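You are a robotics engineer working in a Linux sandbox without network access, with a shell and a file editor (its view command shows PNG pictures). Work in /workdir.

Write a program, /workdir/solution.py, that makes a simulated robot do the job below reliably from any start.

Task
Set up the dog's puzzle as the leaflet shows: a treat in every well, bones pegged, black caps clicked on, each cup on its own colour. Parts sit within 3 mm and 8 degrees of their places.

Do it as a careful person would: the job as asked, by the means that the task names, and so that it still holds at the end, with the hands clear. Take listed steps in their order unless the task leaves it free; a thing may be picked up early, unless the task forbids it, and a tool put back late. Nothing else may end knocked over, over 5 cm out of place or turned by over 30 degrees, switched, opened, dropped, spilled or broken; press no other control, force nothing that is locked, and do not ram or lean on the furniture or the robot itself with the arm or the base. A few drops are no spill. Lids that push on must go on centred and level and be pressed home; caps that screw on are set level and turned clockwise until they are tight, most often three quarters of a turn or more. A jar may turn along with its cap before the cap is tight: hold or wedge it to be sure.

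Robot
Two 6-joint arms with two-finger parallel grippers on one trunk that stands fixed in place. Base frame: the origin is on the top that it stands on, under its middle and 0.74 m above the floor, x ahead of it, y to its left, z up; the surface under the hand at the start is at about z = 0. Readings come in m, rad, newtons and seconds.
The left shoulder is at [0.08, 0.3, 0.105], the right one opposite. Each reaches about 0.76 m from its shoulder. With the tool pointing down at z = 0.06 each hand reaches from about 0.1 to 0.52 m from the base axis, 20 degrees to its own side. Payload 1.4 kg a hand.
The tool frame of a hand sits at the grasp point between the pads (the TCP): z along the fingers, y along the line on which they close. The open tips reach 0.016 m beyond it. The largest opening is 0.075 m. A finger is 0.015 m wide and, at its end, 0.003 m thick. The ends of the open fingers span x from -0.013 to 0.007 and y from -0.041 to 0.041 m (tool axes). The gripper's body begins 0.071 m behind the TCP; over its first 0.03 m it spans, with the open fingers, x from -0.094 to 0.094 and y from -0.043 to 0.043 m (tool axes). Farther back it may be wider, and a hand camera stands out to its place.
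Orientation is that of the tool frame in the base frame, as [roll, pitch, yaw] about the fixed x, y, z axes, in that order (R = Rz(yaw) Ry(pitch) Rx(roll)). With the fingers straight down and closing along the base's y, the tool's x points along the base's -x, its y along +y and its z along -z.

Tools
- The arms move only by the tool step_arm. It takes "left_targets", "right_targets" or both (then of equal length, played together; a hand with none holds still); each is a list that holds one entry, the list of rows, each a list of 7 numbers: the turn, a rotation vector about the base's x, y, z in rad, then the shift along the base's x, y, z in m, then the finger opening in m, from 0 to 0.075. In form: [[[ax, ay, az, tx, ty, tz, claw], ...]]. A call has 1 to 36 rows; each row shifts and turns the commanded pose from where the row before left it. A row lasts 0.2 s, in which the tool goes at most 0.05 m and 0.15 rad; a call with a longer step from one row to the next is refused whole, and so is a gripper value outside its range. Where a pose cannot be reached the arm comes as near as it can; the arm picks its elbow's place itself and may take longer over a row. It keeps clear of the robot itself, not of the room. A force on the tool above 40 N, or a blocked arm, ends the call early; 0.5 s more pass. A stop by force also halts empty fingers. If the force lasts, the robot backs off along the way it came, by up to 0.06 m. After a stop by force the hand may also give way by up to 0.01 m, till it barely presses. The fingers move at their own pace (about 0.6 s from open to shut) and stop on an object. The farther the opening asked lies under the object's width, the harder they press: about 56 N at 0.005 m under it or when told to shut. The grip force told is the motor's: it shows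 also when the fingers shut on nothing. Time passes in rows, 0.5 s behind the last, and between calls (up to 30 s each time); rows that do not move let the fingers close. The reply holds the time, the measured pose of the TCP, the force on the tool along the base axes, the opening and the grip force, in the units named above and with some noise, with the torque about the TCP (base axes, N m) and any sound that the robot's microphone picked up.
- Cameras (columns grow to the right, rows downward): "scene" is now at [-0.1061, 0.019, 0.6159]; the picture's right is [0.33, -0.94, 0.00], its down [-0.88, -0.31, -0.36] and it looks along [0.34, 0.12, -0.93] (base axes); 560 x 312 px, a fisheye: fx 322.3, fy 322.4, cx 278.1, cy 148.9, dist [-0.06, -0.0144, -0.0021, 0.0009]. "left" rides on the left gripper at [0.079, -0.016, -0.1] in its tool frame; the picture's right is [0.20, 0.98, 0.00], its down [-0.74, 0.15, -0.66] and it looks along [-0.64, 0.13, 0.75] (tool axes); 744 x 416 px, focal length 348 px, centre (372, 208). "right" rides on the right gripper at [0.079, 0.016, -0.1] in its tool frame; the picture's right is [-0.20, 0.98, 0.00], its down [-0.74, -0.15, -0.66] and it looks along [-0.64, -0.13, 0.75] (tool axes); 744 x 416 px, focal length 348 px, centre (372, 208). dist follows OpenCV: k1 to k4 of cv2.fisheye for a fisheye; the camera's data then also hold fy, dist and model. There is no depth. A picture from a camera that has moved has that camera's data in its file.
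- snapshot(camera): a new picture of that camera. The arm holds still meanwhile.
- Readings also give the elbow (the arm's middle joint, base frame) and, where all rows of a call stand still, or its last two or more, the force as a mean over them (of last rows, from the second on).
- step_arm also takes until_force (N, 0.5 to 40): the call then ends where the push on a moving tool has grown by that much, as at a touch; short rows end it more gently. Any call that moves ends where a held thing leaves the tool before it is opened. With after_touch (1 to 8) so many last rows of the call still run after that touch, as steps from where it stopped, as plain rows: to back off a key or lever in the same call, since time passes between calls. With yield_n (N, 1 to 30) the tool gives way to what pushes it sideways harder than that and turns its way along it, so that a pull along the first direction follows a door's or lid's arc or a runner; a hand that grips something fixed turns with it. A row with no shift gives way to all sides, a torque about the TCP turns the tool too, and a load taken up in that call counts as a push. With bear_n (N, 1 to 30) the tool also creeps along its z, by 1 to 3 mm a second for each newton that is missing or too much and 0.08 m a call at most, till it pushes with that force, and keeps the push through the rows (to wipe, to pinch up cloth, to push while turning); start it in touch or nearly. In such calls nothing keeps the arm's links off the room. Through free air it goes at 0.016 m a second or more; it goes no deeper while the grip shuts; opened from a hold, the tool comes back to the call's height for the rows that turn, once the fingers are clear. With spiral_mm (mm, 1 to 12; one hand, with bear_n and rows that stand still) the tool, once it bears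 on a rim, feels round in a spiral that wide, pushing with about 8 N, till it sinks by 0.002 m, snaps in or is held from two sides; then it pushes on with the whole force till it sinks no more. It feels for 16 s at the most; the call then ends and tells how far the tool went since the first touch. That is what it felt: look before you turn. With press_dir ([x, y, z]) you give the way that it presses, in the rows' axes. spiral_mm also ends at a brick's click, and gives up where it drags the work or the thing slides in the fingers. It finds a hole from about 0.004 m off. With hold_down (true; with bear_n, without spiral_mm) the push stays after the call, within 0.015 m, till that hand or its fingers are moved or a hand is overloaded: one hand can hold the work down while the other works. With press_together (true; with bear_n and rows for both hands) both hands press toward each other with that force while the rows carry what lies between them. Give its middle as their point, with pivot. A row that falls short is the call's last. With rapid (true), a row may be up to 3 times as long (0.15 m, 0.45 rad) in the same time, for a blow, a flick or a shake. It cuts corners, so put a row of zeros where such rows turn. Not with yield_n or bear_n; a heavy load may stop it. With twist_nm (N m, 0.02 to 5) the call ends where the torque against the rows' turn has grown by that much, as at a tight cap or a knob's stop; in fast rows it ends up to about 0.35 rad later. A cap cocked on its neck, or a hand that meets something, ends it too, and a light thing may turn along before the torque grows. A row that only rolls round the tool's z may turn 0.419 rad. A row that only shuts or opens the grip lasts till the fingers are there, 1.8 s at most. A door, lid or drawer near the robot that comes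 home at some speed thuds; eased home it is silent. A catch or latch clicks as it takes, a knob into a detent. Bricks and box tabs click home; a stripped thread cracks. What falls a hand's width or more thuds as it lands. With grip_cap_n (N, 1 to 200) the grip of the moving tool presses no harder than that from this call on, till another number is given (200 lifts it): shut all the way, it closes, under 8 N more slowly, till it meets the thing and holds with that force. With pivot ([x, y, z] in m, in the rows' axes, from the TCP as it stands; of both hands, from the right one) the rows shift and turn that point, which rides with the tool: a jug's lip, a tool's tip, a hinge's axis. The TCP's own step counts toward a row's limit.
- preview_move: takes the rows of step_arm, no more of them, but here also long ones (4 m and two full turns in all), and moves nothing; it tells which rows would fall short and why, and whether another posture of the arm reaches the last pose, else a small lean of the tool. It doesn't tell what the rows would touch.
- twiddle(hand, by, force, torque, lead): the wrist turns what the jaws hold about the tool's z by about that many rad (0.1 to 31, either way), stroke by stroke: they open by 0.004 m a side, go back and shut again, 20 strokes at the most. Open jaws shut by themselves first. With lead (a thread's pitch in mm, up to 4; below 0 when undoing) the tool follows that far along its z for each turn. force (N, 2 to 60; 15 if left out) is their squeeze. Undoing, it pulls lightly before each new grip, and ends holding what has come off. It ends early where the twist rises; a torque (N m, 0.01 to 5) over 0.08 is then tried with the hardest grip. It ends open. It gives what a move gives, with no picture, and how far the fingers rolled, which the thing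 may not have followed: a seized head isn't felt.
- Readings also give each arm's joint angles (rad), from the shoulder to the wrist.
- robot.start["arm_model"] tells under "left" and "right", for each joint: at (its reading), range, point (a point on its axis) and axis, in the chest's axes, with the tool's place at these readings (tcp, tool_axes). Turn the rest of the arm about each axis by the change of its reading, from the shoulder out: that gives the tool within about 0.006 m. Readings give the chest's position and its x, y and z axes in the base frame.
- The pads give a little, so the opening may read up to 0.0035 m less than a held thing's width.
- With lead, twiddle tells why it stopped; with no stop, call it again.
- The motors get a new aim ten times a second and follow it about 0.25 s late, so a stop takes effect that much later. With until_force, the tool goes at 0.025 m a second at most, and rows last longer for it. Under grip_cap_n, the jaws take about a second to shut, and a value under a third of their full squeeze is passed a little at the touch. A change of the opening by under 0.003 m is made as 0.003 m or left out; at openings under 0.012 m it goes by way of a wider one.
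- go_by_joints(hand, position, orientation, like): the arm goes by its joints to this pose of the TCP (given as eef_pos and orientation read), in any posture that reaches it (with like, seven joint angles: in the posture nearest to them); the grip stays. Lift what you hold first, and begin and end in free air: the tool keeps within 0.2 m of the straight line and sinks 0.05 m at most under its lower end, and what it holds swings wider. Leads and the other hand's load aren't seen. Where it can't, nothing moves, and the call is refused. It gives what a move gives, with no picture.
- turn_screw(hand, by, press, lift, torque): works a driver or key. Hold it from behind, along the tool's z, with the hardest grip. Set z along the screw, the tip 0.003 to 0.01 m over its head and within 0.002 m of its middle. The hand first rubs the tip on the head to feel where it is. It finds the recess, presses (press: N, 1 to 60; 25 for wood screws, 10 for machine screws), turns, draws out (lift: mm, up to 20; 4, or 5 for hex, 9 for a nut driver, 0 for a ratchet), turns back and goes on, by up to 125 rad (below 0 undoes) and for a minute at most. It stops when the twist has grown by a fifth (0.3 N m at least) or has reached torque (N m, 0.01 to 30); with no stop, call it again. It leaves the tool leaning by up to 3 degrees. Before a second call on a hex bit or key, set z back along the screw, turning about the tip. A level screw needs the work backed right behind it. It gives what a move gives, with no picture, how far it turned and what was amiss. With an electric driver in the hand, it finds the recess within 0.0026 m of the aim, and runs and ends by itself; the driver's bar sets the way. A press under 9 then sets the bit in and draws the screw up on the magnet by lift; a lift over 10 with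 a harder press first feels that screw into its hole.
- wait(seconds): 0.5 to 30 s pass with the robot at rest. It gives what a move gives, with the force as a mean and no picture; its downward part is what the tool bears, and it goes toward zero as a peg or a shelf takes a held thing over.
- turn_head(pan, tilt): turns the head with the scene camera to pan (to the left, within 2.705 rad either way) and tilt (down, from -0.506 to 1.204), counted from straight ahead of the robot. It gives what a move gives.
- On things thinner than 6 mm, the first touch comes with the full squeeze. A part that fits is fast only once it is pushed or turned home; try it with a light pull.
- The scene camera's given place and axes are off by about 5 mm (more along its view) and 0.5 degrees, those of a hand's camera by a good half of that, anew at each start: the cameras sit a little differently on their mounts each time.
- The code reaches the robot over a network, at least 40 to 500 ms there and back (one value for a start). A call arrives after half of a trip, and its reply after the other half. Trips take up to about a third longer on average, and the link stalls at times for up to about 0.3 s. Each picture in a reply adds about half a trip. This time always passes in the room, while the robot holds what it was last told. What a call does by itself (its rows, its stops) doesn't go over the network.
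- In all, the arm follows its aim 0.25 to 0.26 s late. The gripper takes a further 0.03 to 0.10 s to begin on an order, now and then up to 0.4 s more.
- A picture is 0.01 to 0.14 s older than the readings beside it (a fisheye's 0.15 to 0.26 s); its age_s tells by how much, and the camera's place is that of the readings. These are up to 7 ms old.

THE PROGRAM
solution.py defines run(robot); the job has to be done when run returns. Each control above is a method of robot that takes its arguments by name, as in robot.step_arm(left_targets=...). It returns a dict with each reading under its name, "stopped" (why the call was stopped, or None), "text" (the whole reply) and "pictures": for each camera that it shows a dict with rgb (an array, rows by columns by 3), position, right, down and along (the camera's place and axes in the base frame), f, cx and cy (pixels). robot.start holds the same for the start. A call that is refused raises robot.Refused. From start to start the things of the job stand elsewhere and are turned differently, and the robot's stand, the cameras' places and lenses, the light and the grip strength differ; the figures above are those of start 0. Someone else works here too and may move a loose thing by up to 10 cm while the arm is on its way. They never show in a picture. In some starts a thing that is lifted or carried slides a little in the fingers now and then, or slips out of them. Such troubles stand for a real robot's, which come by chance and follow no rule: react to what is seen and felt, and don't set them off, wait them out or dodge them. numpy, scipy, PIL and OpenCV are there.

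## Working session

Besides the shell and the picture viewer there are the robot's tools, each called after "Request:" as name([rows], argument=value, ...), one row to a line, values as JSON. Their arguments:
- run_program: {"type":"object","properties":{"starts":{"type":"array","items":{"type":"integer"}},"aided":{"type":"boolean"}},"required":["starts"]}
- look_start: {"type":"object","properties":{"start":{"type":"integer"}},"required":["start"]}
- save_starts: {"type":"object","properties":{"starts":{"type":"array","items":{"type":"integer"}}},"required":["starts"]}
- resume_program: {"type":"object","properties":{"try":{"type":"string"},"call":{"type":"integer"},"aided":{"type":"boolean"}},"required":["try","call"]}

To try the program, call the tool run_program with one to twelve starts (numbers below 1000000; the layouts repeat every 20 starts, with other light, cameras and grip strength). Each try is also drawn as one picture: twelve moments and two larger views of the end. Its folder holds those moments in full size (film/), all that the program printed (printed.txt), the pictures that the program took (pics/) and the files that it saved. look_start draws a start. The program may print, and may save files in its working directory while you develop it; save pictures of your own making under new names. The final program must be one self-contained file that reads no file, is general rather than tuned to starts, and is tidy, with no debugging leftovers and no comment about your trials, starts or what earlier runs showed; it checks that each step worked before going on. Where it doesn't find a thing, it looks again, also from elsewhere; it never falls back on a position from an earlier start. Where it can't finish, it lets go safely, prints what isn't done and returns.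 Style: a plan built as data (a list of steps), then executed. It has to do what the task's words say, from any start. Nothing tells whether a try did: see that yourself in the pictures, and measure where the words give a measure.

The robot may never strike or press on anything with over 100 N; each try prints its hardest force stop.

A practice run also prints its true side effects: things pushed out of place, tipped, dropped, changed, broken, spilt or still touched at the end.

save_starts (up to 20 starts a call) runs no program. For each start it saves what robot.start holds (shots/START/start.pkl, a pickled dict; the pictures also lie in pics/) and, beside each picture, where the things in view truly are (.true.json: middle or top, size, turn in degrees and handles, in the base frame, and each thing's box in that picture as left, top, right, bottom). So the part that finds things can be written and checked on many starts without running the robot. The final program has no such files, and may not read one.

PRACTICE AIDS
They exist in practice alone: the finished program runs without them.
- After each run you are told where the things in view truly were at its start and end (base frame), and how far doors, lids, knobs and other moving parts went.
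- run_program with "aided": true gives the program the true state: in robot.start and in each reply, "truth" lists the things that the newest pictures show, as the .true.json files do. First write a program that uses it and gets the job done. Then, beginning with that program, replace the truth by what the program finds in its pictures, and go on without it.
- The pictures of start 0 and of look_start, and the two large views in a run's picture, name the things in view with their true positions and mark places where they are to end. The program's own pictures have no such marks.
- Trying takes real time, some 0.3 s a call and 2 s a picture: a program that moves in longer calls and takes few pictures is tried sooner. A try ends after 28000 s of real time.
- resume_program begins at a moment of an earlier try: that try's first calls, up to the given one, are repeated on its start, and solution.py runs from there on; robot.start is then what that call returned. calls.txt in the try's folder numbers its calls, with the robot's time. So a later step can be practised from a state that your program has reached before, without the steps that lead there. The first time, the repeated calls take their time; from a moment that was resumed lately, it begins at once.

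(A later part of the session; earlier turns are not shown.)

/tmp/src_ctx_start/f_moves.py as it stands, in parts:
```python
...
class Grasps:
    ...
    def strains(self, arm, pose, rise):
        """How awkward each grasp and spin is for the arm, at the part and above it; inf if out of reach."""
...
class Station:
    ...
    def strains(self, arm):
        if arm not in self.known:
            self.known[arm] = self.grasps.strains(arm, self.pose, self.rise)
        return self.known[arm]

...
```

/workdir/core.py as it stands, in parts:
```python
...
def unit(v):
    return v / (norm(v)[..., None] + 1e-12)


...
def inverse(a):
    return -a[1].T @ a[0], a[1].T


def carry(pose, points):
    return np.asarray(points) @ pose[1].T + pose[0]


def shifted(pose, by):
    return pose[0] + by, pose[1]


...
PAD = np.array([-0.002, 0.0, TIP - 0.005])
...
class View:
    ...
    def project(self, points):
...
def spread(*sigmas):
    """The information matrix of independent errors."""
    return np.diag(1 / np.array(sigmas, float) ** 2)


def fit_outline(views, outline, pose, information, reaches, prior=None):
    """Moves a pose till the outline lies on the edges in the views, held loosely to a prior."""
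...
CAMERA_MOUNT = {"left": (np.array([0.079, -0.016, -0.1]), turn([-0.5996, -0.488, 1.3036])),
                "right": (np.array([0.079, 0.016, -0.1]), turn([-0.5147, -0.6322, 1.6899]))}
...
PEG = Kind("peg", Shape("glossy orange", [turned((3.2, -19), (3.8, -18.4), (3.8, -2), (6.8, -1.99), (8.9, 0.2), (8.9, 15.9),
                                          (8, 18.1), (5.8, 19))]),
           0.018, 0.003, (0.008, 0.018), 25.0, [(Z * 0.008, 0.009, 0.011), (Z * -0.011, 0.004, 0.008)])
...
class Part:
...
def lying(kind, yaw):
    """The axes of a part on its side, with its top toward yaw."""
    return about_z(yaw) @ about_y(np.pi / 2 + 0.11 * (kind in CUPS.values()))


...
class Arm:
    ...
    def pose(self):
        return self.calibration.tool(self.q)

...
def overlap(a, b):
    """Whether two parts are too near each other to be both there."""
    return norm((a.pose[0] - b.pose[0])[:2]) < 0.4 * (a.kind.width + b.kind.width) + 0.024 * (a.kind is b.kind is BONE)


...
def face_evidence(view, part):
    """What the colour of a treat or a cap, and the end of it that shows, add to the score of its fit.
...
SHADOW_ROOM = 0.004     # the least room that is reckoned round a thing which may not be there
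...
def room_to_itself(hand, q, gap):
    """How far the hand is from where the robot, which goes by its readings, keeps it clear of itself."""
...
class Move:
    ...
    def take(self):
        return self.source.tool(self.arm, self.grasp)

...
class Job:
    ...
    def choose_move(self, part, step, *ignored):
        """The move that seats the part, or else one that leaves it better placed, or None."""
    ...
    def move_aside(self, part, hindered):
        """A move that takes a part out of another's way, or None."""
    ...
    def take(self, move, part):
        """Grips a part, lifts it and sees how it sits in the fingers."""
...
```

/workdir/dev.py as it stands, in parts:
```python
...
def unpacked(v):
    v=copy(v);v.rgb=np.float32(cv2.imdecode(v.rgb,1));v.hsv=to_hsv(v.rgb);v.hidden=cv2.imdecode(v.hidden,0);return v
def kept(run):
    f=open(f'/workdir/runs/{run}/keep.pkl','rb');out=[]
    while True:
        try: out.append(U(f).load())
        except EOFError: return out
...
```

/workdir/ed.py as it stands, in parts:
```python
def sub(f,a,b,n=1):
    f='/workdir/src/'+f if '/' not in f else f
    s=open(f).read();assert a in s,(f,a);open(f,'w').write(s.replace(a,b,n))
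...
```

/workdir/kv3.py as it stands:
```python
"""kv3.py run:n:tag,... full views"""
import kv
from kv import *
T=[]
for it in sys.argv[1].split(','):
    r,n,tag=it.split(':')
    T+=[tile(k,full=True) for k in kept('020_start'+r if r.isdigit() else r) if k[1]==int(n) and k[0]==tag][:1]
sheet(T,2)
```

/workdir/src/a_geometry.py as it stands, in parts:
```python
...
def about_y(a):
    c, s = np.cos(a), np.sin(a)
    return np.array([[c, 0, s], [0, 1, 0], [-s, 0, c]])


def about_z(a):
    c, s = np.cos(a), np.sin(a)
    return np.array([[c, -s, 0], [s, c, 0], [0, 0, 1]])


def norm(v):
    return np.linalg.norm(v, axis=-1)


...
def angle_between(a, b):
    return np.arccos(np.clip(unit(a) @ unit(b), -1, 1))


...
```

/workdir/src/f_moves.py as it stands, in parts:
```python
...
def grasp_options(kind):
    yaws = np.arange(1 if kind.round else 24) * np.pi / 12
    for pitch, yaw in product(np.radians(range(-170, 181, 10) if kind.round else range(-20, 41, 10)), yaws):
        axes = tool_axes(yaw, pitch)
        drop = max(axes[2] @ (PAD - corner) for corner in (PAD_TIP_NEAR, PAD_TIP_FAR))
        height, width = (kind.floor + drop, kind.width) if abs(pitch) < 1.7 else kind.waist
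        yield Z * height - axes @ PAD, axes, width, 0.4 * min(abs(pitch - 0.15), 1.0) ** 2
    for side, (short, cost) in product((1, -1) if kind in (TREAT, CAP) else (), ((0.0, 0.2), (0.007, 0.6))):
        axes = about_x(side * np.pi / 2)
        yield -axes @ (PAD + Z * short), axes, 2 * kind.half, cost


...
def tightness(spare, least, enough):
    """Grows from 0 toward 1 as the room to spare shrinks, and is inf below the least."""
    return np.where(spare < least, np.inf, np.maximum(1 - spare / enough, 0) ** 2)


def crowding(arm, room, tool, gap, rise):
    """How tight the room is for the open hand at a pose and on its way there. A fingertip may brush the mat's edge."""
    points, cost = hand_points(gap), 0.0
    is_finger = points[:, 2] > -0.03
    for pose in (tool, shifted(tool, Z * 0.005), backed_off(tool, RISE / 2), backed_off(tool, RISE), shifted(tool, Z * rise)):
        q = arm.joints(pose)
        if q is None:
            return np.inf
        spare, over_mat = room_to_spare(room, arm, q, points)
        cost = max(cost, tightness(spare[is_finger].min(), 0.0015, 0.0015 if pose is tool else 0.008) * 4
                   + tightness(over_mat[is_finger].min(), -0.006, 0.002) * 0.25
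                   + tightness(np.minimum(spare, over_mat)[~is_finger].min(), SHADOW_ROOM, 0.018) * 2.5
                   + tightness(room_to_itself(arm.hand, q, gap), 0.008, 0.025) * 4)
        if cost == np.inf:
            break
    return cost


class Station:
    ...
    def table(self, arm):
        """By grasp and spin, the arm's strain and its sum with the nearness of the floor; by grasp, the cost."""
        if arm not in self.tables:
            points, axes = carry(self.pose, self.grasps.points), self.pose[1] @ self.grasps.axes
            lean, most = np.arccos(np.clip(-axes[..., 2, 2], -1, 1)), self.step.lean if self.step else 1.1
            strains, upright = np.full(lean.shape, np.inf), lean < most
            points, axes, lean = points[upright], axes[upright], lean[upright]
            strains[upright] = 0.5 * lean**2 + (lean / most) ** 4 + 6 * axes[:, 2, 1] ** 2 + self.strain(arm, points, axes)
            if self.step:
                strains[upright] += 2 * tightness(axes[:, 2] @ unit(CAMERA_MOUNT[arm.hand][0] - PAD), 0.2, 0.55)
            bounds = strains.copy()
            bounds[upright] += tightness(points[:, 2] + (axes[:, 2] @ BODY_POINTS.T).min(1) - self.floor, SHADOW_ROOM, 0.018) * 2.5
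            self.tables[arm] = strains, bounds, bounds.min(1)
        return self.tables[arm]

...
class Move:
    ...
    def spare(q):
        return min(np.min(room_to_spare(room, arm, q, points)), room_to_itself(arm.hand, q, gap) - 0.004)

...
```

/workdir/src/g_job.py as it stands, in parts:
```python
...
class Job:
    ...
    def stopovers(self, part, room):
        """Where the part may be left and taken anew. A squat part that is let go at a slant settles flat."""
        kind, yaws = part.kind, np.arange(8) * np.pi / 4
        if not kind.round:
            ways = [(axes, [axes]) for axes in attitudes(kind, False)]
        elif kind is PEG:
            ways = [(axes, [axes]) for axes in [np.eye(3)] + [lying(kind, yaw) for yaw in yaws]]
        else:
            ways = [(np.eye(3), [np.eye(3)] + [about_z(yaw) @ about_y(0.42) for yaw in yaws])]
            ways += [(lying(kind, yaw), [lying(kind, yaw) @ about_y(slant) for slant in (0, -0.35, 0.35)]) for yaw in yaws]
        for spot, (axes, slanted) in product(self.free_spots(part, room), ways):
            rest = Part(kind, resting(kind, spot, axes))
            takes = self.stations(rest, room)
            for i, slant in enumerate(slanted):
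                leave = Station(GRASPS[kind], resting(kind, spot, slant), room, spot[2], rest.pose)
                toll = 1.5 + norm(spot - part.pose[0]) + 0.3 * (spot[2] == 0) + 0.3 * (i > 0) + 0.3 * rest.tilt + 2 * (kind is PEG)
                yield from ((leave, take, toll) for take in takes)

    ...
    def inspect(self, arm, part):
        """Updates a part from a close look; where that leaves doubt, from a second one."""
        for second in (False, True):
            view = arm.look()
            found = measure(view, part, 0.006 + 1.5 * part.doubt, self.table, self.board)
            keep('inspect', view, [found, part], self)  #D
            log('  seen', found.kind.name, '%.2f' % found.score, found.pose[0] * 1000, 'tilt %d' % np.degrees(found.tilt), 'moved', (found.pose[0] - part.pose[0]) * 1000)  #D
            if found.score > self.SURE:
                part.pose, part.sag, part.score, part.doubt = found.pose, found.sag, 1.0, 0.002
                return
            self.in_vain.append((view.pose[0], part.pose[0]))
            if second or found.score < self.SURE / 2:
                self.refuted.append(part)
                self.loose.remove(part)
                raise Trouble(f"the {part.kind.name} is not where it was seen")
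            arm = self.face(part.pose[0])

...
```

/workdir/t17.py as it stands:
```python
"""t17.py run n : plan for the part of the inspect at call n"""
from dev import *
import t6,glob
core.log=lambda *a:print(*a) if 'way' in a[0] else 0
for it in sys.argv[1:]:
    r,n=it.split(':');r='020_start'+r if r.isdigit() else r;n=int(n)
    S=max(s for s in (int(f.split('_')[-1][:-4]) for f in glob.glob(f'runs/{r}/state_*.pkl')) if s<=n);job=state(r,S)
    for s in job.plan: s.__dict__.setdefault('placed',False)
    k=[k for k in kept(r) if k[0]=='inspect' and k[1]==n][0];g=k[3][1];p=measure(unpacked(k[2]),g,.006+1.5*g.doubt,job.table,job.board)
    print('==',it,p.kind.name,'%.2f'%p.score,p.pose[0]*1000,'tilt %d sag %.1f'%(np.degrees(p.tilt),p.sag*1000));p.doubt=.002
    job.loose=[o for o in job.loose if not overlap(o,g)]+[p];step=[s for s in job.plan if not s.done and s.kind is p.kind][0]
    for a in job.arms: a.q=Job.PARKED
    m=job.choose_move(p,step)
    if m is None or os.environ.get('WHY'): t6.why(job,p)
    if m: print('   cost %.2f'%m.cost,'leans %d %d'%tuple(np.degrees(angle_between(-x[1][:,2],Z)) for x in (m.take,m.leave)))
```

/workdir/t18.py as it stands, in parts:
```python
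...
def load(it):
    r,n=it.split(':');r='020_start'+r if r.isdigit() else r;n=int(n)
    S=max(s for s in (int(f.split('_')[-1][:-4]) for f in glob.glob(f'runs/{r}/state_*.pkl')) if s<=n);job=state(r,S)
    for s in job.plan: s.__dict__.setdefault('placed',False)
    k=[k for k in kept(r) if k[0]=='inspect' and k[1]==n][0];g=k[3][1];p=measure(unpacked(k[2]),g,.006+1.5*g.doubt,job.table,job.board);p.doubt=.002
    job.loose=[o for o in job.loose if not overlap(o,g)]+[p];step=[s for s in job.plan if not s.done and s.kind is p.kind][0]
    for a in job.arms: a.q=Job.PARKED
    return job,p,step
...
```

```bash
cd /workdir; cat ed.py; python3 - <<'E'
from ed import *
sub('src/f_moves.py','''        cost = max(cost, tightness(spare[is_finger].min(), 0.0015, 0.0015 if pose is tool else 0.008) * 4
                   + tightness(over_mat[is_finger].min(), -0.006, 0.002) * 0.25
                   + tightness(np.minimum(spare, over_mat)[~is_finger].min(), SHADOW_ROOM, 0.018) * 2.5
                   + tightness(room_to_itself(arm.hand, q, gap), 0.008, 0.025) * 4)
''','''        body, own = np.minimum(spare, over_mat)[~is_finger].min(), room_to_itself(arm.hand, q, gap)
        cost = max(cost, tightness(spare[is_finger].min(), 0.001, 0.0015 if pose is tool else 0.008) * 4
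                   + tightness(over_mat[is_finger].min(), -0.006, 0.002) * 0.25
                   + tightness(body, 0.0005, 0.018) * 2.5 + tightness(body, 0.0005, SHADOW_ROOM) * 5
                   + tightness(own, 0.003, 0.025) * 4 + tightness(own, 0.003, 0.009) * 10)
''')
sub('src/f_moves.py','np.radians(range(-170, 181, 10) if kind.round else range(-20, 41, 10))','np.radians(range(-175, 181, 5) if kind.round else range(-20, 41, 10))')
E
./build.sh; time python3 t17.py 1:325 1:342 5:174 5:195 5:202 18:179 18:184 14:119 14:183 14:177 13:141 15:377 15:379 15:334 3:441 3:356 2>&1 | grep -v camside | cut -c1-200
```

```text
def sub(f,a,b,n=1):
    f='/workdir/src/'+f if '/' not in f else f
    s=open(f).read();assert a in s,(f,a);open(f,'w').write(s.replace(a,b,n))
def between(f,a,b,new):
    f='/workdir/src/'+f if '/' not in f else f
    s=open(f).read();i=s.index(a);j=s.index(b,i+1) if b else len(s);open(f,'w').write(s[:i]+new+s[j:])
== 1:325 cap 0.64 [ 141.6 -288.3    9.1] tilt 179 sag -1.0
  way inf after 0 []
  way 9.68 after 8 [('r', 64, [299, -380]), ('r', 47, [299, -380]), ('r', 37, [360, -94])]
   cost 4.07 leans 35 34
== 1:342 cap 0.59 [ 150.8 -297.     9.1] tilt 179 sag -1.2
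  way inf after 0 []
  way 8.65 after 14 [('r', 65, [359, -340]), ('r', 48, [359, -280]), ('r', 37, [360, -94])]
   cost 3.02 leans 29 39
== 5:174 treat 0.85 [515.7 217.4  11. ] tilt 89 sag 1.7
  way inf after 6 []
  way inf after 24 []
== 5:195 treat 0.86 [516.5 216.6  11.1] tilt 89 sag 2.8
  way inf after 6 []
  way inf after 25 []
== 5:202 treat 0.83 [516.3 214.6  11. ] tilt 90 sag 3.3
  way 3.10 after 4 [('l', 25, [252, 8])]
  way 3.10 after 1 [('l', 25, [252, 8])]
   cost 3.10 leans 39 50
== 18:179 treat 0.65 [509.3 322.8  11.2] tilt 91 sag 1.6
  way 5.85 after 4 [('l', 25, [256, 181])]
  way 5.85 after 13 [('l', 25, [256, 181])]
   cost 5.85 leans 38 50
== 18:184 treat 0.75 [507.5 322.4  11.1] tilt 90 sag 1.5
  way inf after 4 []
  way inf after 12 []
== 14:119 treat 0.90 [114.1 217.6  11.1] tilt 89 sag 0.2
  way inf after 3 []
  way 5.88 after 91 [('l', 47, [279, 199]), ('l', 35, [207, -18])]
   cost 3.91 leans 29 37
== 14:183 treat 0.93 [114.4 217.4  11.1] tilt 89 sag 0.2
  way inf after 4 []
  way 5.44 after 93 [('l', 47, [279, 219]), ('l', 35, [207, 49])]
   cost 3.47 leans 29 35
== 14:177 treat 1.03 [429.6 399.1   9.2] tilt 0 sag -2.3
  way 1.39 after 15 [('l', 36, [207, 49])]
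   cost 1.39 leans 4 5
== 13:141 treat 0.67 [182.8 129.   11.5] tilt 93 sag 1.1
  way 5.29 after 7 [('r', 26, [201, -245])]
  way 3.19 after 7 [('l', 24, [239, 39]), ('r', 37, [201, -245])]
   cost 1.23 leans 38 30
== 15:377 cap 0.71 [  82.7 -555.2    9.3] tilt 177 sag -0.9
  way inf after 0 []
  way 6.51 after 11 [('r', 65, [179, -500]), ('r', 48, [179, -580]), ('r', 35, [308, -353])]
   cost 1.16 leans 28 39
== 15:379 cap 0.20 [  87.2 -556.8   10. ] tilt 173 sag -2.1
  way inf after 0 []
  way 6.23 after 6 [('r', 8, [179, -500]), ('r', 46, [179, -580]), ('r', 35, [308, -353])]
   cost 1.03 leans 38 24
== 15:334 cap 0.31 [ 254.  -547.7   18.2] tilt 178 sag 0.7
  way inf after 0 []
  way 6.47 after 28 [('r', 65, [179, -520]), ('r', 48, [279, -560]), ('r', 35, [309, -217])]
   cost 1.21 leans 29 39
== 3:441 peg 0.74 [ 414.4 -230.4   28.1] tilt 179 sag -0.1
  way inf after 0 []
  way inf after 0 []
== 3:356 peg 0.73 [ 244.7 -284.6   18.1] tilt 90 sag 0.3
  way inf after 0 []
  way 9.57 after 29 [('r', 52, [299, -380]), ('r', 27, [324, -98])]
   cost 0.88 leans 5 5
real	0m32.433s
user	0m32.434s
sys	0m0.171s
```

```bash
cd /workdir; cat > t19.py <<'E'
from t18 import *
core.log=lambda *a:print(*a) if 'way' in a[0] else 0
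for it in sys.argv[1:]:
    job,part,step=load(it);print('==',it,part.pose[0]*1000)
    N=[o for o in job.loose if o.firm and not overlap(part,o) and norm(o.pose[0]-part.pose[0])<.2]
    for o in sorted(N,key=lambda o:norm(o.pose[0]-part.pose[0]))[:5]:
        print(' ',o.kind.name,o.pose[0]*1000,o.doubt);m=job.choose_move(part,step,o)
        if m:
            print('   cost %.2f'%m.cost,'leans %d %d'%tuple(np.degrees(angle_between(-x[1][:,2],Z)) for x in (m.take,m.leave)),'camside',np.sign(-m.take[1][2,0]));job.move_aside(o,part)
E
time python3 t19.py 5:174 5:195 18:184; python3 kv3.py 5:174:inspect,5:202:inspect,18:184:inspect,15:334:inspect
```

```text
== 5:174 [515.7 217.4  11. ]
  purple cup [507.2 276.3  30. ] 0.008
  way inf after 6 []
  way 4.91 after 41 [('l', 75, [239, 259]), ('r', 26, [252, 8])]
   cost 1.05 leans 15 0 camside -1.0
  way 0.08 after 1 [('l', 38, [259, 199])]
  yellow cup [457.  109.3  30. ] 0.008
  way inf after 6 []
  way inf after 24 []
  green cup [375.9 193.2  29.7] 0.008
  way 2.90 after 3 [('l', 25, [252, 8])]
   cost 2.90 leans 40 50 camside 1.0
  way 0.45 after 1 [('l', 55, [259, 199])]
  red cup [350.7 284.8  29.7] 0.008
  way inf after 6 []
  way inf after 24 []
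== 5:195 [516.5 216.6  11.1]
  purple cup [510.6 277.2  30. ] 0.008
  way inf after 6 []
  way 5.86 after 34 [('l', 75, [239, 259]), ('r', 26, [252, 8])]
   cost 2.00 leans 15 0 camside -1.0
  way 0.08 after 1 [('l', 38, [259, 199])]
  yellow cup [454.2 109.1  30. ] 0.008
  way inf after 6 []
  way inf after 25 []
  green cup [375.9 193.1  29.7] 0.008
  way 3.15 after 4 [('l', 24, [252, 8])]
  way 3.15 after 1 [('l', 24, [252, 8])]
   cost 3.15 leans 35 55 camside 1.0
  way 0.45 after 1 [('l', 55, [259, 199])]
  red cup [350.8 284.8  29.7] 0.008
  way inf after 6 []
  way inf after 25 []
== 18:184 [507.5 322.4  11.1]
  green cup [465.1 279.9  30. ] 0.008
  way inf after 4 []
  way 7.30 after 17 [('l', 23, [459, 259]), ('l', 37, [256, 181])]
   cost 5.38 leans 29 35 camside 1.0
  way 0.03 after 1 [('l', 37, [279, 379])]
  red cup [455. 434.  30.] 0.008
  way inf after 4 []
  way inf after 12 []
  yellow cup [330.8 269.2  29.7] 0.008
  way inf after 4 []
  way inf after 12 []
real	0m24.086s
user	0m24.109s
sys	0m0.168s
```

View /workdir/v/b.png

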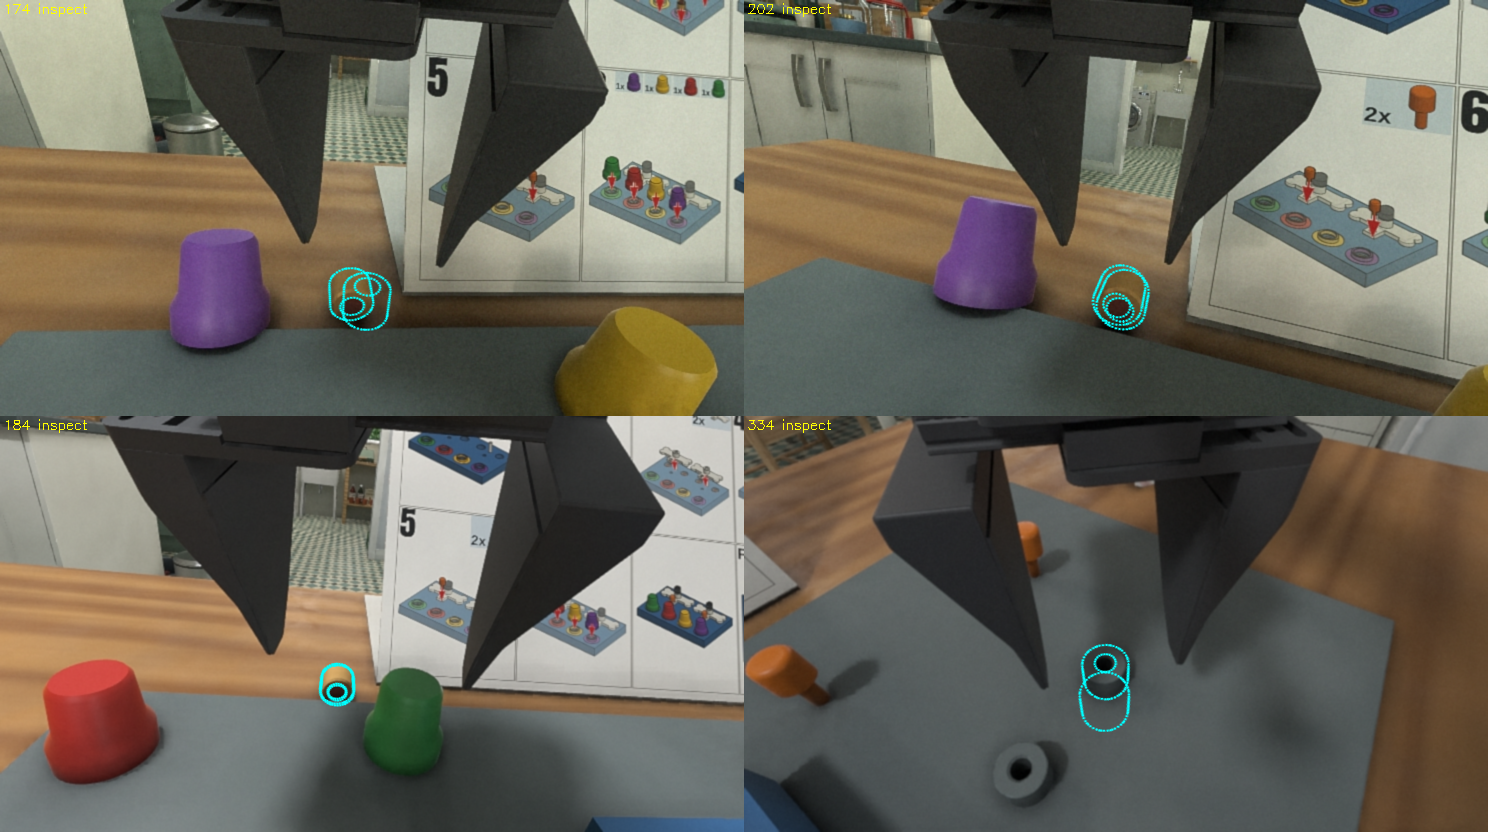

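```bash
cd /workdir; cat > t20.py <<'E'
from t18 import *
import core
it=sys.argv[1];r,n=it.split(':');r='020_start'+r
job,p,step=load(it);k=[k for k in kept(r) if k[0]=='inspect' and k[1]==int(n)][0];v=unpacked(k[2])
q=shifted(p.pose,-Z*p.sag)
fit=fit_outline([v],p.kind.shape,q,spread(.01,.01,.001,.03,.03,.2),(2,2));print(fit.score,fit.count,face_evidence(v,Part(p.kind,q)),unit(carry(inverse(q),v.pose[0]))[2])
c=np.int32(v.project(q[0]));cv2.imwrite('v/b.png',cv2.resize(np.uint8(np.clip(v.rgb[c[1]-60:c[1]+60,c[0]-80:c[0]+80,::-1]*2,0,255)),None,fx=5,fy=5))
E
python3 t20.py 15:379; ./lg.sh 020_start15 370 400; cat src/b_vision.py | sed -n 1,140p
```

```text
0.444517691939957 99 -0.17838080801772943 -0.3115108492708868
[370]    bear 1.0 {} [-1.9 -1.5  3. ] []
[370]    then  [-1.  -0.3 -2.3]
[374]   seated cap 1 0.76 74 [-0.6  0.4  0.2] [0.1 0.1 1.8]
[374]     truth-found [ 1.   4.2 -0.2] tilt 0
[375] == cap 2 cpu 119
[375]   way 0.01 after 1 [('r', 17, [308, -353])]
[377]     truth-found [ 4.3 10.2 -1.2] tilt 180
[377]   seen cap 0.71 [  82.7 -555.2   10.2] tilt 178 moved [ -0.4 -13.6   1.2]
[377]   way inf after 0 []
[377]   way 6.71 after 24 [('r', 3, [179, -500]), ('r', 22, [179, -580]), ('r', 17, [308, -353])]
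[379]     truth-found [-0.4 11.9 -2.9] tilt 180
[379]   seen cap 0.20 [  87.4 -556.9   11.9] tilt 173 moved [ 4.6 -1.7  1.7]
[379] !! cap 2: the cap is not where it was seen
[382] == cap 2 cpu 125
[390]   way 0.01 after 1 [('r', 17, [308, -353])]
[392]     truth-found [ 3.9 10.5 -1.1] tilt 180
[392]   seen cap 0.72 [  83.1 -555.5   10.1] tilt 178 moved [  2.1 -14.    1.1]
[392]   way inf after 0 []
[392]   way 6.72 after 23 [('r', 3, [179, -500]), ('r', 22, [179, -580]), ('r', 17, [308, -353])]
[394]     truth-found [ 0.1 12.7 -2.9] tilt 180
[394]   seen cap 0.19 [  86.9 -557.7   11.9] tilt 174 moved [ 3.8 -2.2  1.8]
[394] !! cap 2: the cap is not where it was seen
[397] == cap 2 cpu 138
# ------------------------------------------------------------------------ pictures and colours

# name: (middle hue, hue half-width, saturation range, brightness range)
COLOURS = {
    "blue": (211, 18, (0.22, 1.1), (0.10, 1.1)),
    "green": (128, 28, (0.28, 1.1), (0.08, 1.1)),
    "red": (1, 15, (0.33, 1.1), (0.12, 1.1)),
    "yellow": (50, 9, (0.36, 1.1), (0.12, 1.1)),
    "purple": (272, 26, (0.22, 1.1), (0.10, 1.1)),
    "orange": (24, 9, (0.62, 1.1), (0.15, 1.1)),
    "glossy orange": (22, 11, (0.3, 1.1), (0.1, 1.1)),
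    "tan": (38, 9, (0.30, 0.90), (0.12, 1.1)),
    "biscuit": (37, 7.5, (0.33, 0.68), (0.12, 1.1)),
    "marrow": (6, 18, (0.30, 1.1), (0.08, 0.70)),
    "white": (0, 999, (-1, 0.22), (0.42, 1.1)),
    "ivory": (0, 999, (-1, 0.25), (0.27, 1.1)),
    "black": (0, 999, (-1, 0.30), (-1, 0.36)),
    "glossy black": (0, 999, (-1, 0.58), (-1, 0.38)),
    "grey": (0, 999, (-1, 0.28), (-1, 0.52)),
    "dark": (0, 999, (-1, 1.1), (-1, 0.42)),
    "warm": (32, 18, (0.2, 1.1), (0.12, 1.1)),
    "wood": (30, 11, (0.16, 0.72), (0.12, 1.1)),
    "mat": (0, 999, (-1, 0.25), (0.14, 0.62)),
    "any": (0, 999, (-1, 1.1), (-1, 1.1)),
}
COLOUR_INDEX = {name: i for i, name in enumerate(COLOURS)}
COLOUR_TABLE = np.array([[h, w, *s, *v] for h, w, s, v in COLOURS.values()], np.float32)
# By how much a part differs in hue, saturation and log brightness from a ground of a like colour.
CONTRASTS = {"white": (np.inf, np.inf, 0.3), "ivory": (np.inf, np.inf, 0.3),
             "black": (np.inf, np.inf, -0.5), "glossy black": (np.inf, np.inf, -0.3),
             "tan": (6, 0.2, np.inf), "biscuit": (6, 0.2, np.inf), "glossy orange": (-12, 0.25, np.inf)}
CONTRAST = np.array([CONTRASTS.get(name, (np.inf,) * 3) for name in COLOURS], np.float32)
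CLEAR_STEP = np.array([{"tan": 8, "glossy black": 11}.get(name, 14) for name in COLOURS], np.float32)


def to_hsv(rgb):
    return cv2.cvtColor(np.float32(rgb).reshape(1, -1, 3) / 255, cv2.COLOR_RGB2HSV).reshape(rgb.shape)


def likeness(hsv, colour):
    """How well colours match a named colour (or an array of colour numbers), from 0 to 1."""
    row = COLOUR_TABLE[COLOUR_INDEX[colour] if isinstance(colour, str) else colour]
    hue, width, s_low, s_high, v_low, v_high = np.moveaxis(row, -1, 0)
    h, s, v = np.moveaxis(hsv, -1, 0)
    inside = np.minimum.reduce([(width - np.abs((h - hue + 180) % 360 - 180)) / 6, (s - s_low) / 0.1,
                                (s_high - s) / 0.1, (v - v_low) / 0.1, (v_high - v) / 0.1])
    return np.clip(inside + 0.5, 0, 1)


def sample(image, pixels):
    flat = np.float32(pixels).reshape(-1, pixels.shape[-2], 2)
    values = cv2.remap(image, flat, None, cv2.INTER_LINEAR, borderMode=cv2.BORDER_REPLICATE)
    return values.reshape(pixels.shape[:-1] + image.shape[2:])


class View:
    """A picture, the pose of its camera, and a mask of the pixels that the robot hides."""

    def __init__(self, picture, pose=None):
        self.rgb = cv2.GaussianBlur(np.float32(picture["rgb"]), (0, 0), 0.6)
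        self.hsv = to_hsv(self.rgb)
        axes = np.array([picture["right"], picture["down"], picture["along"]]).T
        self.pose = pose or (np.array(picture["position"]), turn(turn_of(axes)))
        self.focal = np.array([picture["f"], picture.get("fy", picture["f"])])
        self.centre = np.array([picture["cx"], picture["cy"]]) - 0.5
        self.fisheye = [*picture["dist"][::-1], 1.0] if "dist" in picture else None
        self.hidden = np.zeros(self.rgb.shape[:2], np.uint8)

    def project(self, points):
        local = (np.asarray(points) - self.pose[0]) @ self.pose[1]
        if self.fisheye is None:
            scale = 1 / np.maximum(local[..., 2], 0.005)
        else:
            radius = norm(local[..., :2]) + 1e-9
            angle = np.minimum(np.arctan2(radius, local[..., 2]), 1.5)
            scale = angle * np.polyval(self.fisheye, angle**2) / radius
        return local[..., :2] * scale[..., None] * self.focal + self.centre

    def on_plane(self, pixels, height):
        """Where the rays through pixels meet a level plane."""
        flat = (np.asarray(pixels, float) - self.centre) / self.focal
        if self.fisheye is not None:
            angle = radius = norm(flat) + 1e-9
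            for _ in range(8):
                angle = radius / np.polyval(self.fisheye, angle**2)
            flat = flat * (np.tan(angle) / radius)[..., None]
        rays = np.concatenate([flat, np.ones_like(flat[..., :1])], -1) @ self.pose[1].T
        return self.pose[0] + rays * (height - self.pose[0][2]) / np.minimum(rays[..., 2:], -0.05)

    def seen_from(self, pose):
        """A copy with another pose and a mask of its own."""
        other = copy(self)
        other.pose, other.hidden = pose, self.hidden.copy()
        return other

    def hide(self, points, margin=0):
        """Masks the hull of the points."""
        hull = cv2.convexHull(np.int32(np.clip(self.project(points), -5000, 5000).round()))
        cv2.fillConvexPoly(self.hidden, hull, 1)
        if margin:
            cv2.polylines(self.hidden, [hull], True, 1, 2 * margin)

    def hide_line(self, points):
        """Masks a closed line."""
        cv2.polylines(self.hidden, [np.int32(np.clip(self.project(points), -5000, 5000).round())], True, 1, 3)

    def shows(self, pixels, border=4):
        size = np.array(self.hidden.shape[::-1])
        column, row = np.moveaxis(np.clip(pixels.round(), 0, size - 1).astype(int), -1, 0)
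        return ((pixels >= border) & (pixels < size - border)).all(-1) & (self.hidden[row, column] == 0)


# ------------------------------------------------------------------------------ outline fitting

def edge(points, tangents, outward, inner, outer="any"):
    """Outline samples: point, tangent, outward direction, and the colours inside and outside."""
    columns = np.broadcast_arrays(points, tangents, outward)
    colours = np.tile([COLOUR_INDEX[inner], COLOUR_INDEX[outer]], (len(points), 1))
    return np.hstack([*columns, colours])


def line(a, b, outward, count, inner, outer="any"):
    a, b = np.array(a, float), np.array(b, float)
    points = a + np.outer((np.arange(count) + 0.5) / count, b - a)
    return edge(points, unit(b - a), np.array(outward, float), inner, outer)


def circle(centre, radius, count, inner, outer="any"):
    outward = level((np.arange(count) + 0.5) * 2 * np.pi / count)
    return edge(np.array(centre) + radius * outward, np.cross(Z, outward), outward, inner, outer)


def behind_column(points, eye, foot, radius, height):
    """Which points an upright cylinder hides from the eye."""
    rays = eye - points
    offset = points[:, :2] - foot[:2]
    a, b = (rays[:, :2] ** 2).sum(1) + 1e-12, (rays[:, :2] * offset).sum(1)
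    root = b**2 - a * ((offset**2).sum(1) - radius**2)
    half = np.sqrt(np.maximum(root, 0))
    enter, leave = np.maximum((-b - half) / a, 0), (-b + half) / a
```

View /workdir/v/b.png

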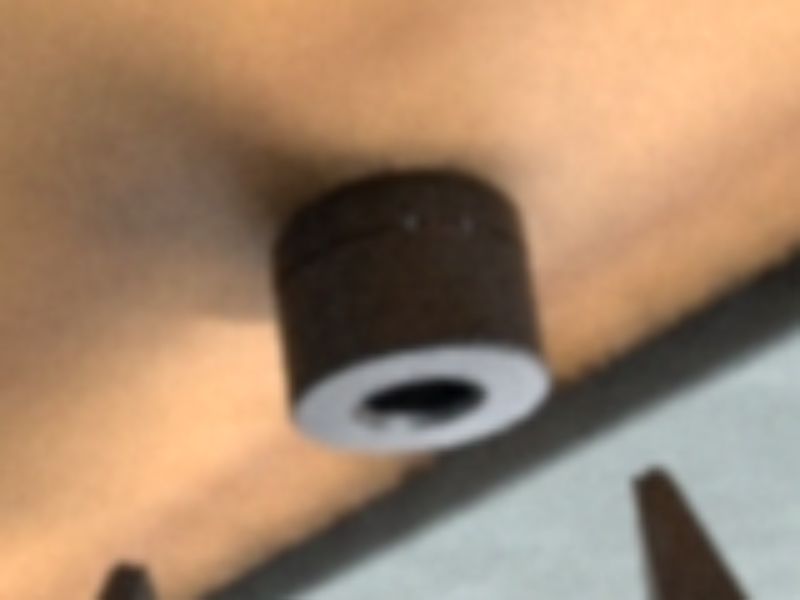

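```bash
cd /workdir; python3 - <<'E'
from ed import *
sub('f_moves.py','''            if self.step:
                strains[upright] += 2 * tightness(axes[:, 2] @ unit(CAMERA_MOUNT[arm.hand][0] - PAD), 0.2, 0.55)
''','''            if self.rest is None:
                camera_rise = axes[:, 2] @ unit(CAMERA_MOUNT[arm.hand][0] - PAD)
                strains[upright] += 2 * tightness(camera_rise, 0.2 if self.step else -1, 0.55)
''')
sub('g_job.py','''        elif kind is PEG:
            ways = [(axes, [axes]) for axes in [np.eye(3)] + [lying(kind, yaw) for yaw in yaws]]
        else:
            ways = [(np.eye(3), [np.eye(3)] + [about_z(yaw) @ about_y(0.42) for yaw in yaws])]
''','''        else:
            ways = [(np.eye(3), [np.eye(3)] + [about_z(yaw) @ about_y(0.42) for yaw in yaws if kind is not PEG])]
''')
sub('g_job.py','''Where the part may be left and taken anew. A squat part that is let go at a slant settles flat.''','''Where the part may be left and taken anew. A part that is let go at a slant settles flat.''')
sub('g_job.py','''            if found.score > self.SURE:
                part.pose''','''            as_before = (part.doubt < 0.004 and norm(found.pose[0] - part.pose[0]) < 0.008
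                         and angle_between(found.pose[1][:, 2], part.pose[1][:, 2]) < 0.3)
            if found.score > self.SURE / (1 + 2 * as_before):
                part.pose''')
E
./build.sh; time python3 t17.py 1:325 15:377 15:379 3:441 3:356 2>&1 | grep -v camside | cut -c1-200; (python3 t5.py 0 1 2 3 4 5 6 7 8 9 > /tmp/t5a.txt 2>&1 &  python3 t5.py 10 11 12 13 14 15 16 17 18 19 > /tmp/t5b.txt 2>&1; wait); cat /tmp/t5a.txt /tmp/t5b.txt | cut -c1-230
```

```text
== 1:325 cap 0.64 [ 141.6 -288.3    9.1] tilt 179 sag -1.0
  way inf after 0 []
  way 9.68 after 8 [('r', 64, [299, -380]), ('r', 47, [299, -380]), ('r', 37, [360, -94])]
   cost 4.07 leans 35 34
== 15:377 cap 0.71 [  82.7 -555.2    9.3] tilt 177 sag -0.9
  way inf after 0 []
  way 6.51 after 7 [('r', 65, [179, -500]), ('r', 48, [179, -580]), ('r', 35, [308, -353])]
   cost 1.16 leans 28 39
== 15:379 cap 0.20 [  87.2 -556.8   10. ] tilt 173 sag -2.1
  way inf after 0 []
  way 6.50 after 11 [('r', 64, [179, -500]), ('r', 48, [179, -580]), ('r', 35, [308, -353])]
   cost 1.15 leans 30 34
== 3:441 peg 0.74 [ 414.4 -230.4   28.1] tilt 179 sag -0.1
  way inf after 0 []
  way 13.06 after 37 [('r', 64, [299, -320]), ('r', 45, [419, -320]), ('r', 37, [324, -98])]
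   cost 2.78 leans 34 34
== 3:356 peg 0.73 [ 244.7 -284.6   18.1] tilt 90 sag 0.3
  way inf after 0 []
  way 10.54 after 24 [('r', 53, [299, -320]), ('r', 45, [359, -300]), ('r', 36, [324, -98])]
   cost 0.55 leans 0 0
   0 treat 7 [512 305  11] tilt 90 t0.0   way 2.86 after 2 [('l', 25, [250, 11])] leans 40 50
   0 treat 8 [419 383  11] tilt 90 t2.0   way inf after 4 []   way 4.59 after 39 [('l', 73, [439, 299]), ('l', 24, [250, 79])] leans 0 0
   0 treat 8 [439 299  19] tilt 90 t0.1   way 2.46 after 2 [('l', 24, [250, 79])] leans 35 55
0 21s  r5 r10 r20 l5 l15 l5 l50 l55 r20 r10 r15 r5 r10 r15 l25 l20 l5 l5
   1 treat 8 [523 272  11] tilt 90 t1.5   way inf after 4 []   way 4.55 after 1 [('l', 22, [279, 279]), ('l', 36, [256, 75])] leans 25 40
   1 cap 1 [ 140 -287    9] tilt 0 t1.5   way inf after 9 []   way 5.30 after 9 [('r', 28, [299, -300]), ('r', 38, [360, 41])] leans 35 10
1 21s  r5 r20 r25 l0 l15 l5 l10 l25 r20 r10 r10 r10 r10 r10 l15 l10 l10 l10
2 18s  r5 r5 r15 r20 l15 l5 l0 l0 r20 r20 r15 r5 r10 r15 l15 l25 l10 l5
   3 cap 2 [ 167 -244   13] tilt 25 t1.6   way inf after 14 []   way 2.86 after 6 [('r', 26, [319, -220]), ('r', 36, [356, -98])] leans 19 20
3 21s  r10 r20 r20 r25 l15 l5 l5 l0 r20 r10 r10 r5 r10 r10 l15 l15 l5 r20
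4 19s  l10 l5 l0 l0 l5 l0 l0 l0 r20 r10 l10 r10 r20 r20 l25 l10 l5 l10
   5 treat 8 [521 215  11] tilt 90 t2.0   way inf after 6 []   way 6.13 after 35 [('l', 73, [319, 159]), ('l', 24, [252, 76])] leans 0 0
   5 treat 8 [319 159  19] tilt 90 t0.0   way 2.24 after 1 [('l', 24, [252, 76])] leans 35 55
   5 cap 2 [ 162 -256   13] tilt 25 t1.7   way inf after 12 []   way 3.29 after 11 [('r', 24, [239, -240]), ('r', 36, [355, -94])] leans 29 30
5 24s  r15 l10 l5 l0 l15 l15 l30 l55 r20 r10 r10 r15 r10 r20 l30 l15 l5 l0
   6 treat 6 [383 693  11] tilt 90 t1.6   way inf after 4 []   way 4.56 after 2 [('l', 22, [339, 539]), ('l', 35, [256, 245])] leans 25 40
   6 treat 7 [446 691  11] tilt 90 t2.0   way inf after 4 []   way 6.27 after 38 [('l', 73, [339, 539]), ('l', 46, [299, 579]), ('l', 33, [255, 313])] leans 30 0
   6 treat 7 [339 539  19] tilt 90 t1.8   way 3.66 after 4 [('l', 25, [255, 313])]   way 2.25 after 30 [('l', 46, [339, 539]), ('l', 35, [255, 313])] leans 35 30
   6 treat 8 [159 417  11] tilt 90 t1.9   way inf after 4 []   way 5.05 after 62 [('l', 72, [219, 499]), ('l', 46, [219, 499]), ('l', 35, [254, 381])] leans 0 0
   6 treat 8 [219 499  19] tilt 90 t1.6   way 4.48 after 4 [('l', 24, [254, 381])]   way 2.19 after 27 [('l', 46, [219, 499]), ('l', 35, [254, 381])] leans 35 30
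6 28s  l0 l0 l0 l0 l0 l25 l15 l15 l0 l10 l0 l0 l10 l10 l20 l5 l10 l5
7 18s  r5 r10 l5 l10 l15 l5 l10 l15 r20 r10 r15 r5 r10 l20 l20 l10 l10 l15
8 17s  r5 r10 r20 l5 l15 l5 l0 l0 r20 r10 r15 r5 r10 r10 l15 l15 l5 l10
   9 treat 8 [273 381  11] tilt 90 t0.0   way 2.80 after 2 [('l', 24, [248, 77])] leans 35 55
9 19s  r5 r20 l5 l10 l15 l5 l0 l55 r20 r10 r15 r5 r10 l20 l15 l10 l5 l10
   10 treat 8 [159 -89  11] tilt 90 t1.7   way 3.45 after 8 [('l', 25, [252, -128])]   way 2.93 after 17 [('l', 23, [239, 99]), ('r', 37, [252, -128])] leans 30 35
10 19s  r5 r5 r5 r20 r20 r20 r25 l20 r10 r0 r5 r0 r10 r10 r20 r5 r10 r10
   11 treat 8 [424 173  11] tilt 90 t1.5   way 4.20 after 8 [('r', 25, [261, -129])]   way 4.20 after 9 [('r', 25, [261, -129])] leans 40 50
   11 purple cup [523  64  27] tilt 17 t1.2   way inf after 0 []   way 2.34 after 1 [('l', 43, [359, 0]), ('r', 37, [261, -333])] leans 23 15
11 21s  r0 r0 r0 r0 r10 r15 r20 r50 r20 r0 r5 r0 r10 r10 r10 r5 r25 r5
12 17s  r5 r20 r25 l0 l15 l5 l0 l5 r20 r10 r15 r5 r10 r10 l15 l20 l5 l10
   13 treat 7 [182 130  11] tilt 90 t1.6   way 6.05 after 7 [('r', 25, [201, -245])]   way 2.30 after 1 [('l', 48, [219, 39]), ('r', 35, [201, -245])] leans 25 40
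   13 treat 8 [466 -35  11] tilt 90 t0.1   way 2.57 after 4 [('r', 25, [201, -177])] leans 40 50
13 21s  r0 r0 r0 r0 r0 r5 r0 r50 r0 r20 r0 r5 r10 r10 r15 r5 r25 r10
   14 treat 7 [242 427  11] tilt 90 t1.9   way 4.66 after 4 [('l', 25, [207, 49])]   way 2.75 after 13 [('l', 23, [419, 279]), ('l', 35, [207, 49])] leans 30 35
   14 treat 8 [118 218  11] tilt 90 t1.7   way inf after 7 []   way 4.39 after 13 [('l', 49, [359, 219]), ('l', 34, [206, 117])] leans 20 45
14 25s  l10 l5 l0 l0 l5 l0 l20 l0 r20 r0 r15 r5 r15 l15 l10 l20 l5 l5
   15 treat 7 [354 120  11] tilt 90 t1.7   way 9.64 after 7 [('r', 25, [204, -251])]   way 2.73 after 5 [('r', 23, [259, -60]), ('r', 36, [204, -251])] leans 30 35
   15 treat 8 [ 116 -137   11] tilt 90 t1.8   way 4.50 after 8 [('r', 24, [204, -183])]   way 3.40 after 16 [('r', 23, [219, -100]), ('r', 34, [204, -183])] leans 30 35
   15 cap 2 [  89 -550    9] tilt 179 t1.5   way inf after 0 []   way 6.43 after 3 [('r', 65, [159, -540]), ('r', 47, [159, -620]), ('r', 35, [308, -353])] leans 30 39
   15 cap 2 [ 159 -540   20] tilt 90 t1.5   way inf after 0 []   way 2.23 after 1 [('r', 47, [159, -540]), ('r', 35, [308, -353])] leans 30 35
15 29s  r0 r5 r0 r0 r5 r10 r20 r20 r10 r20 r0 r20 r10 r10 r15 r5 r10 r5
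16 17s  r5 l20 l5 l10 l15 l5 l0 l0 r20 r10 r10 r5 r10 r10 l15 l25 l10 l15
17 18s  l10 l5 l0 l0 l5 l0 l0 l0 r20 r10 r15 r5 l10 r10 l10 l5 l5 l5
   18 treat 7 [519 319  11] tilt 90 t0.0   way 2.28 after 2 [('l', 24, [256, 113])] leans 35 55
18 20s  l10 l5 l0 l0 l5 l5 l55 l50 r30 r10 l0 l15 l15 r10 l5 l0 l10 l5
   19 treat 8 [322 333  11] tilt 90 t0.0   way 2.71 after 1 [('l', 24, [263, 27])] leans 35 55
   19 purple cup [524 207  27] tilt 18 t1.4   way 3.10 after 1 [('l', 41, [264, -176])]   way 2.84 after 2 [('l', 43, [259, 159]), ('r', 39, [264, -176])] leans 25 15
19 20s  r0 r15 l10 l5 l20 l10 l5 l55 r10 r10 r10 r20 r10 r10 l25 l15 l20 l15
real	0m8.654s
user	0m8.718s
sys	0m0.138s
```

```bash
cd /workdir; cp -r src /tmp/src_ctx4; cat solution.py
```

```text
import sys;sys.path.insert(0,'/workdir')
import dev
def run(robot): dev.run(robot,LIMIT=6500)
```

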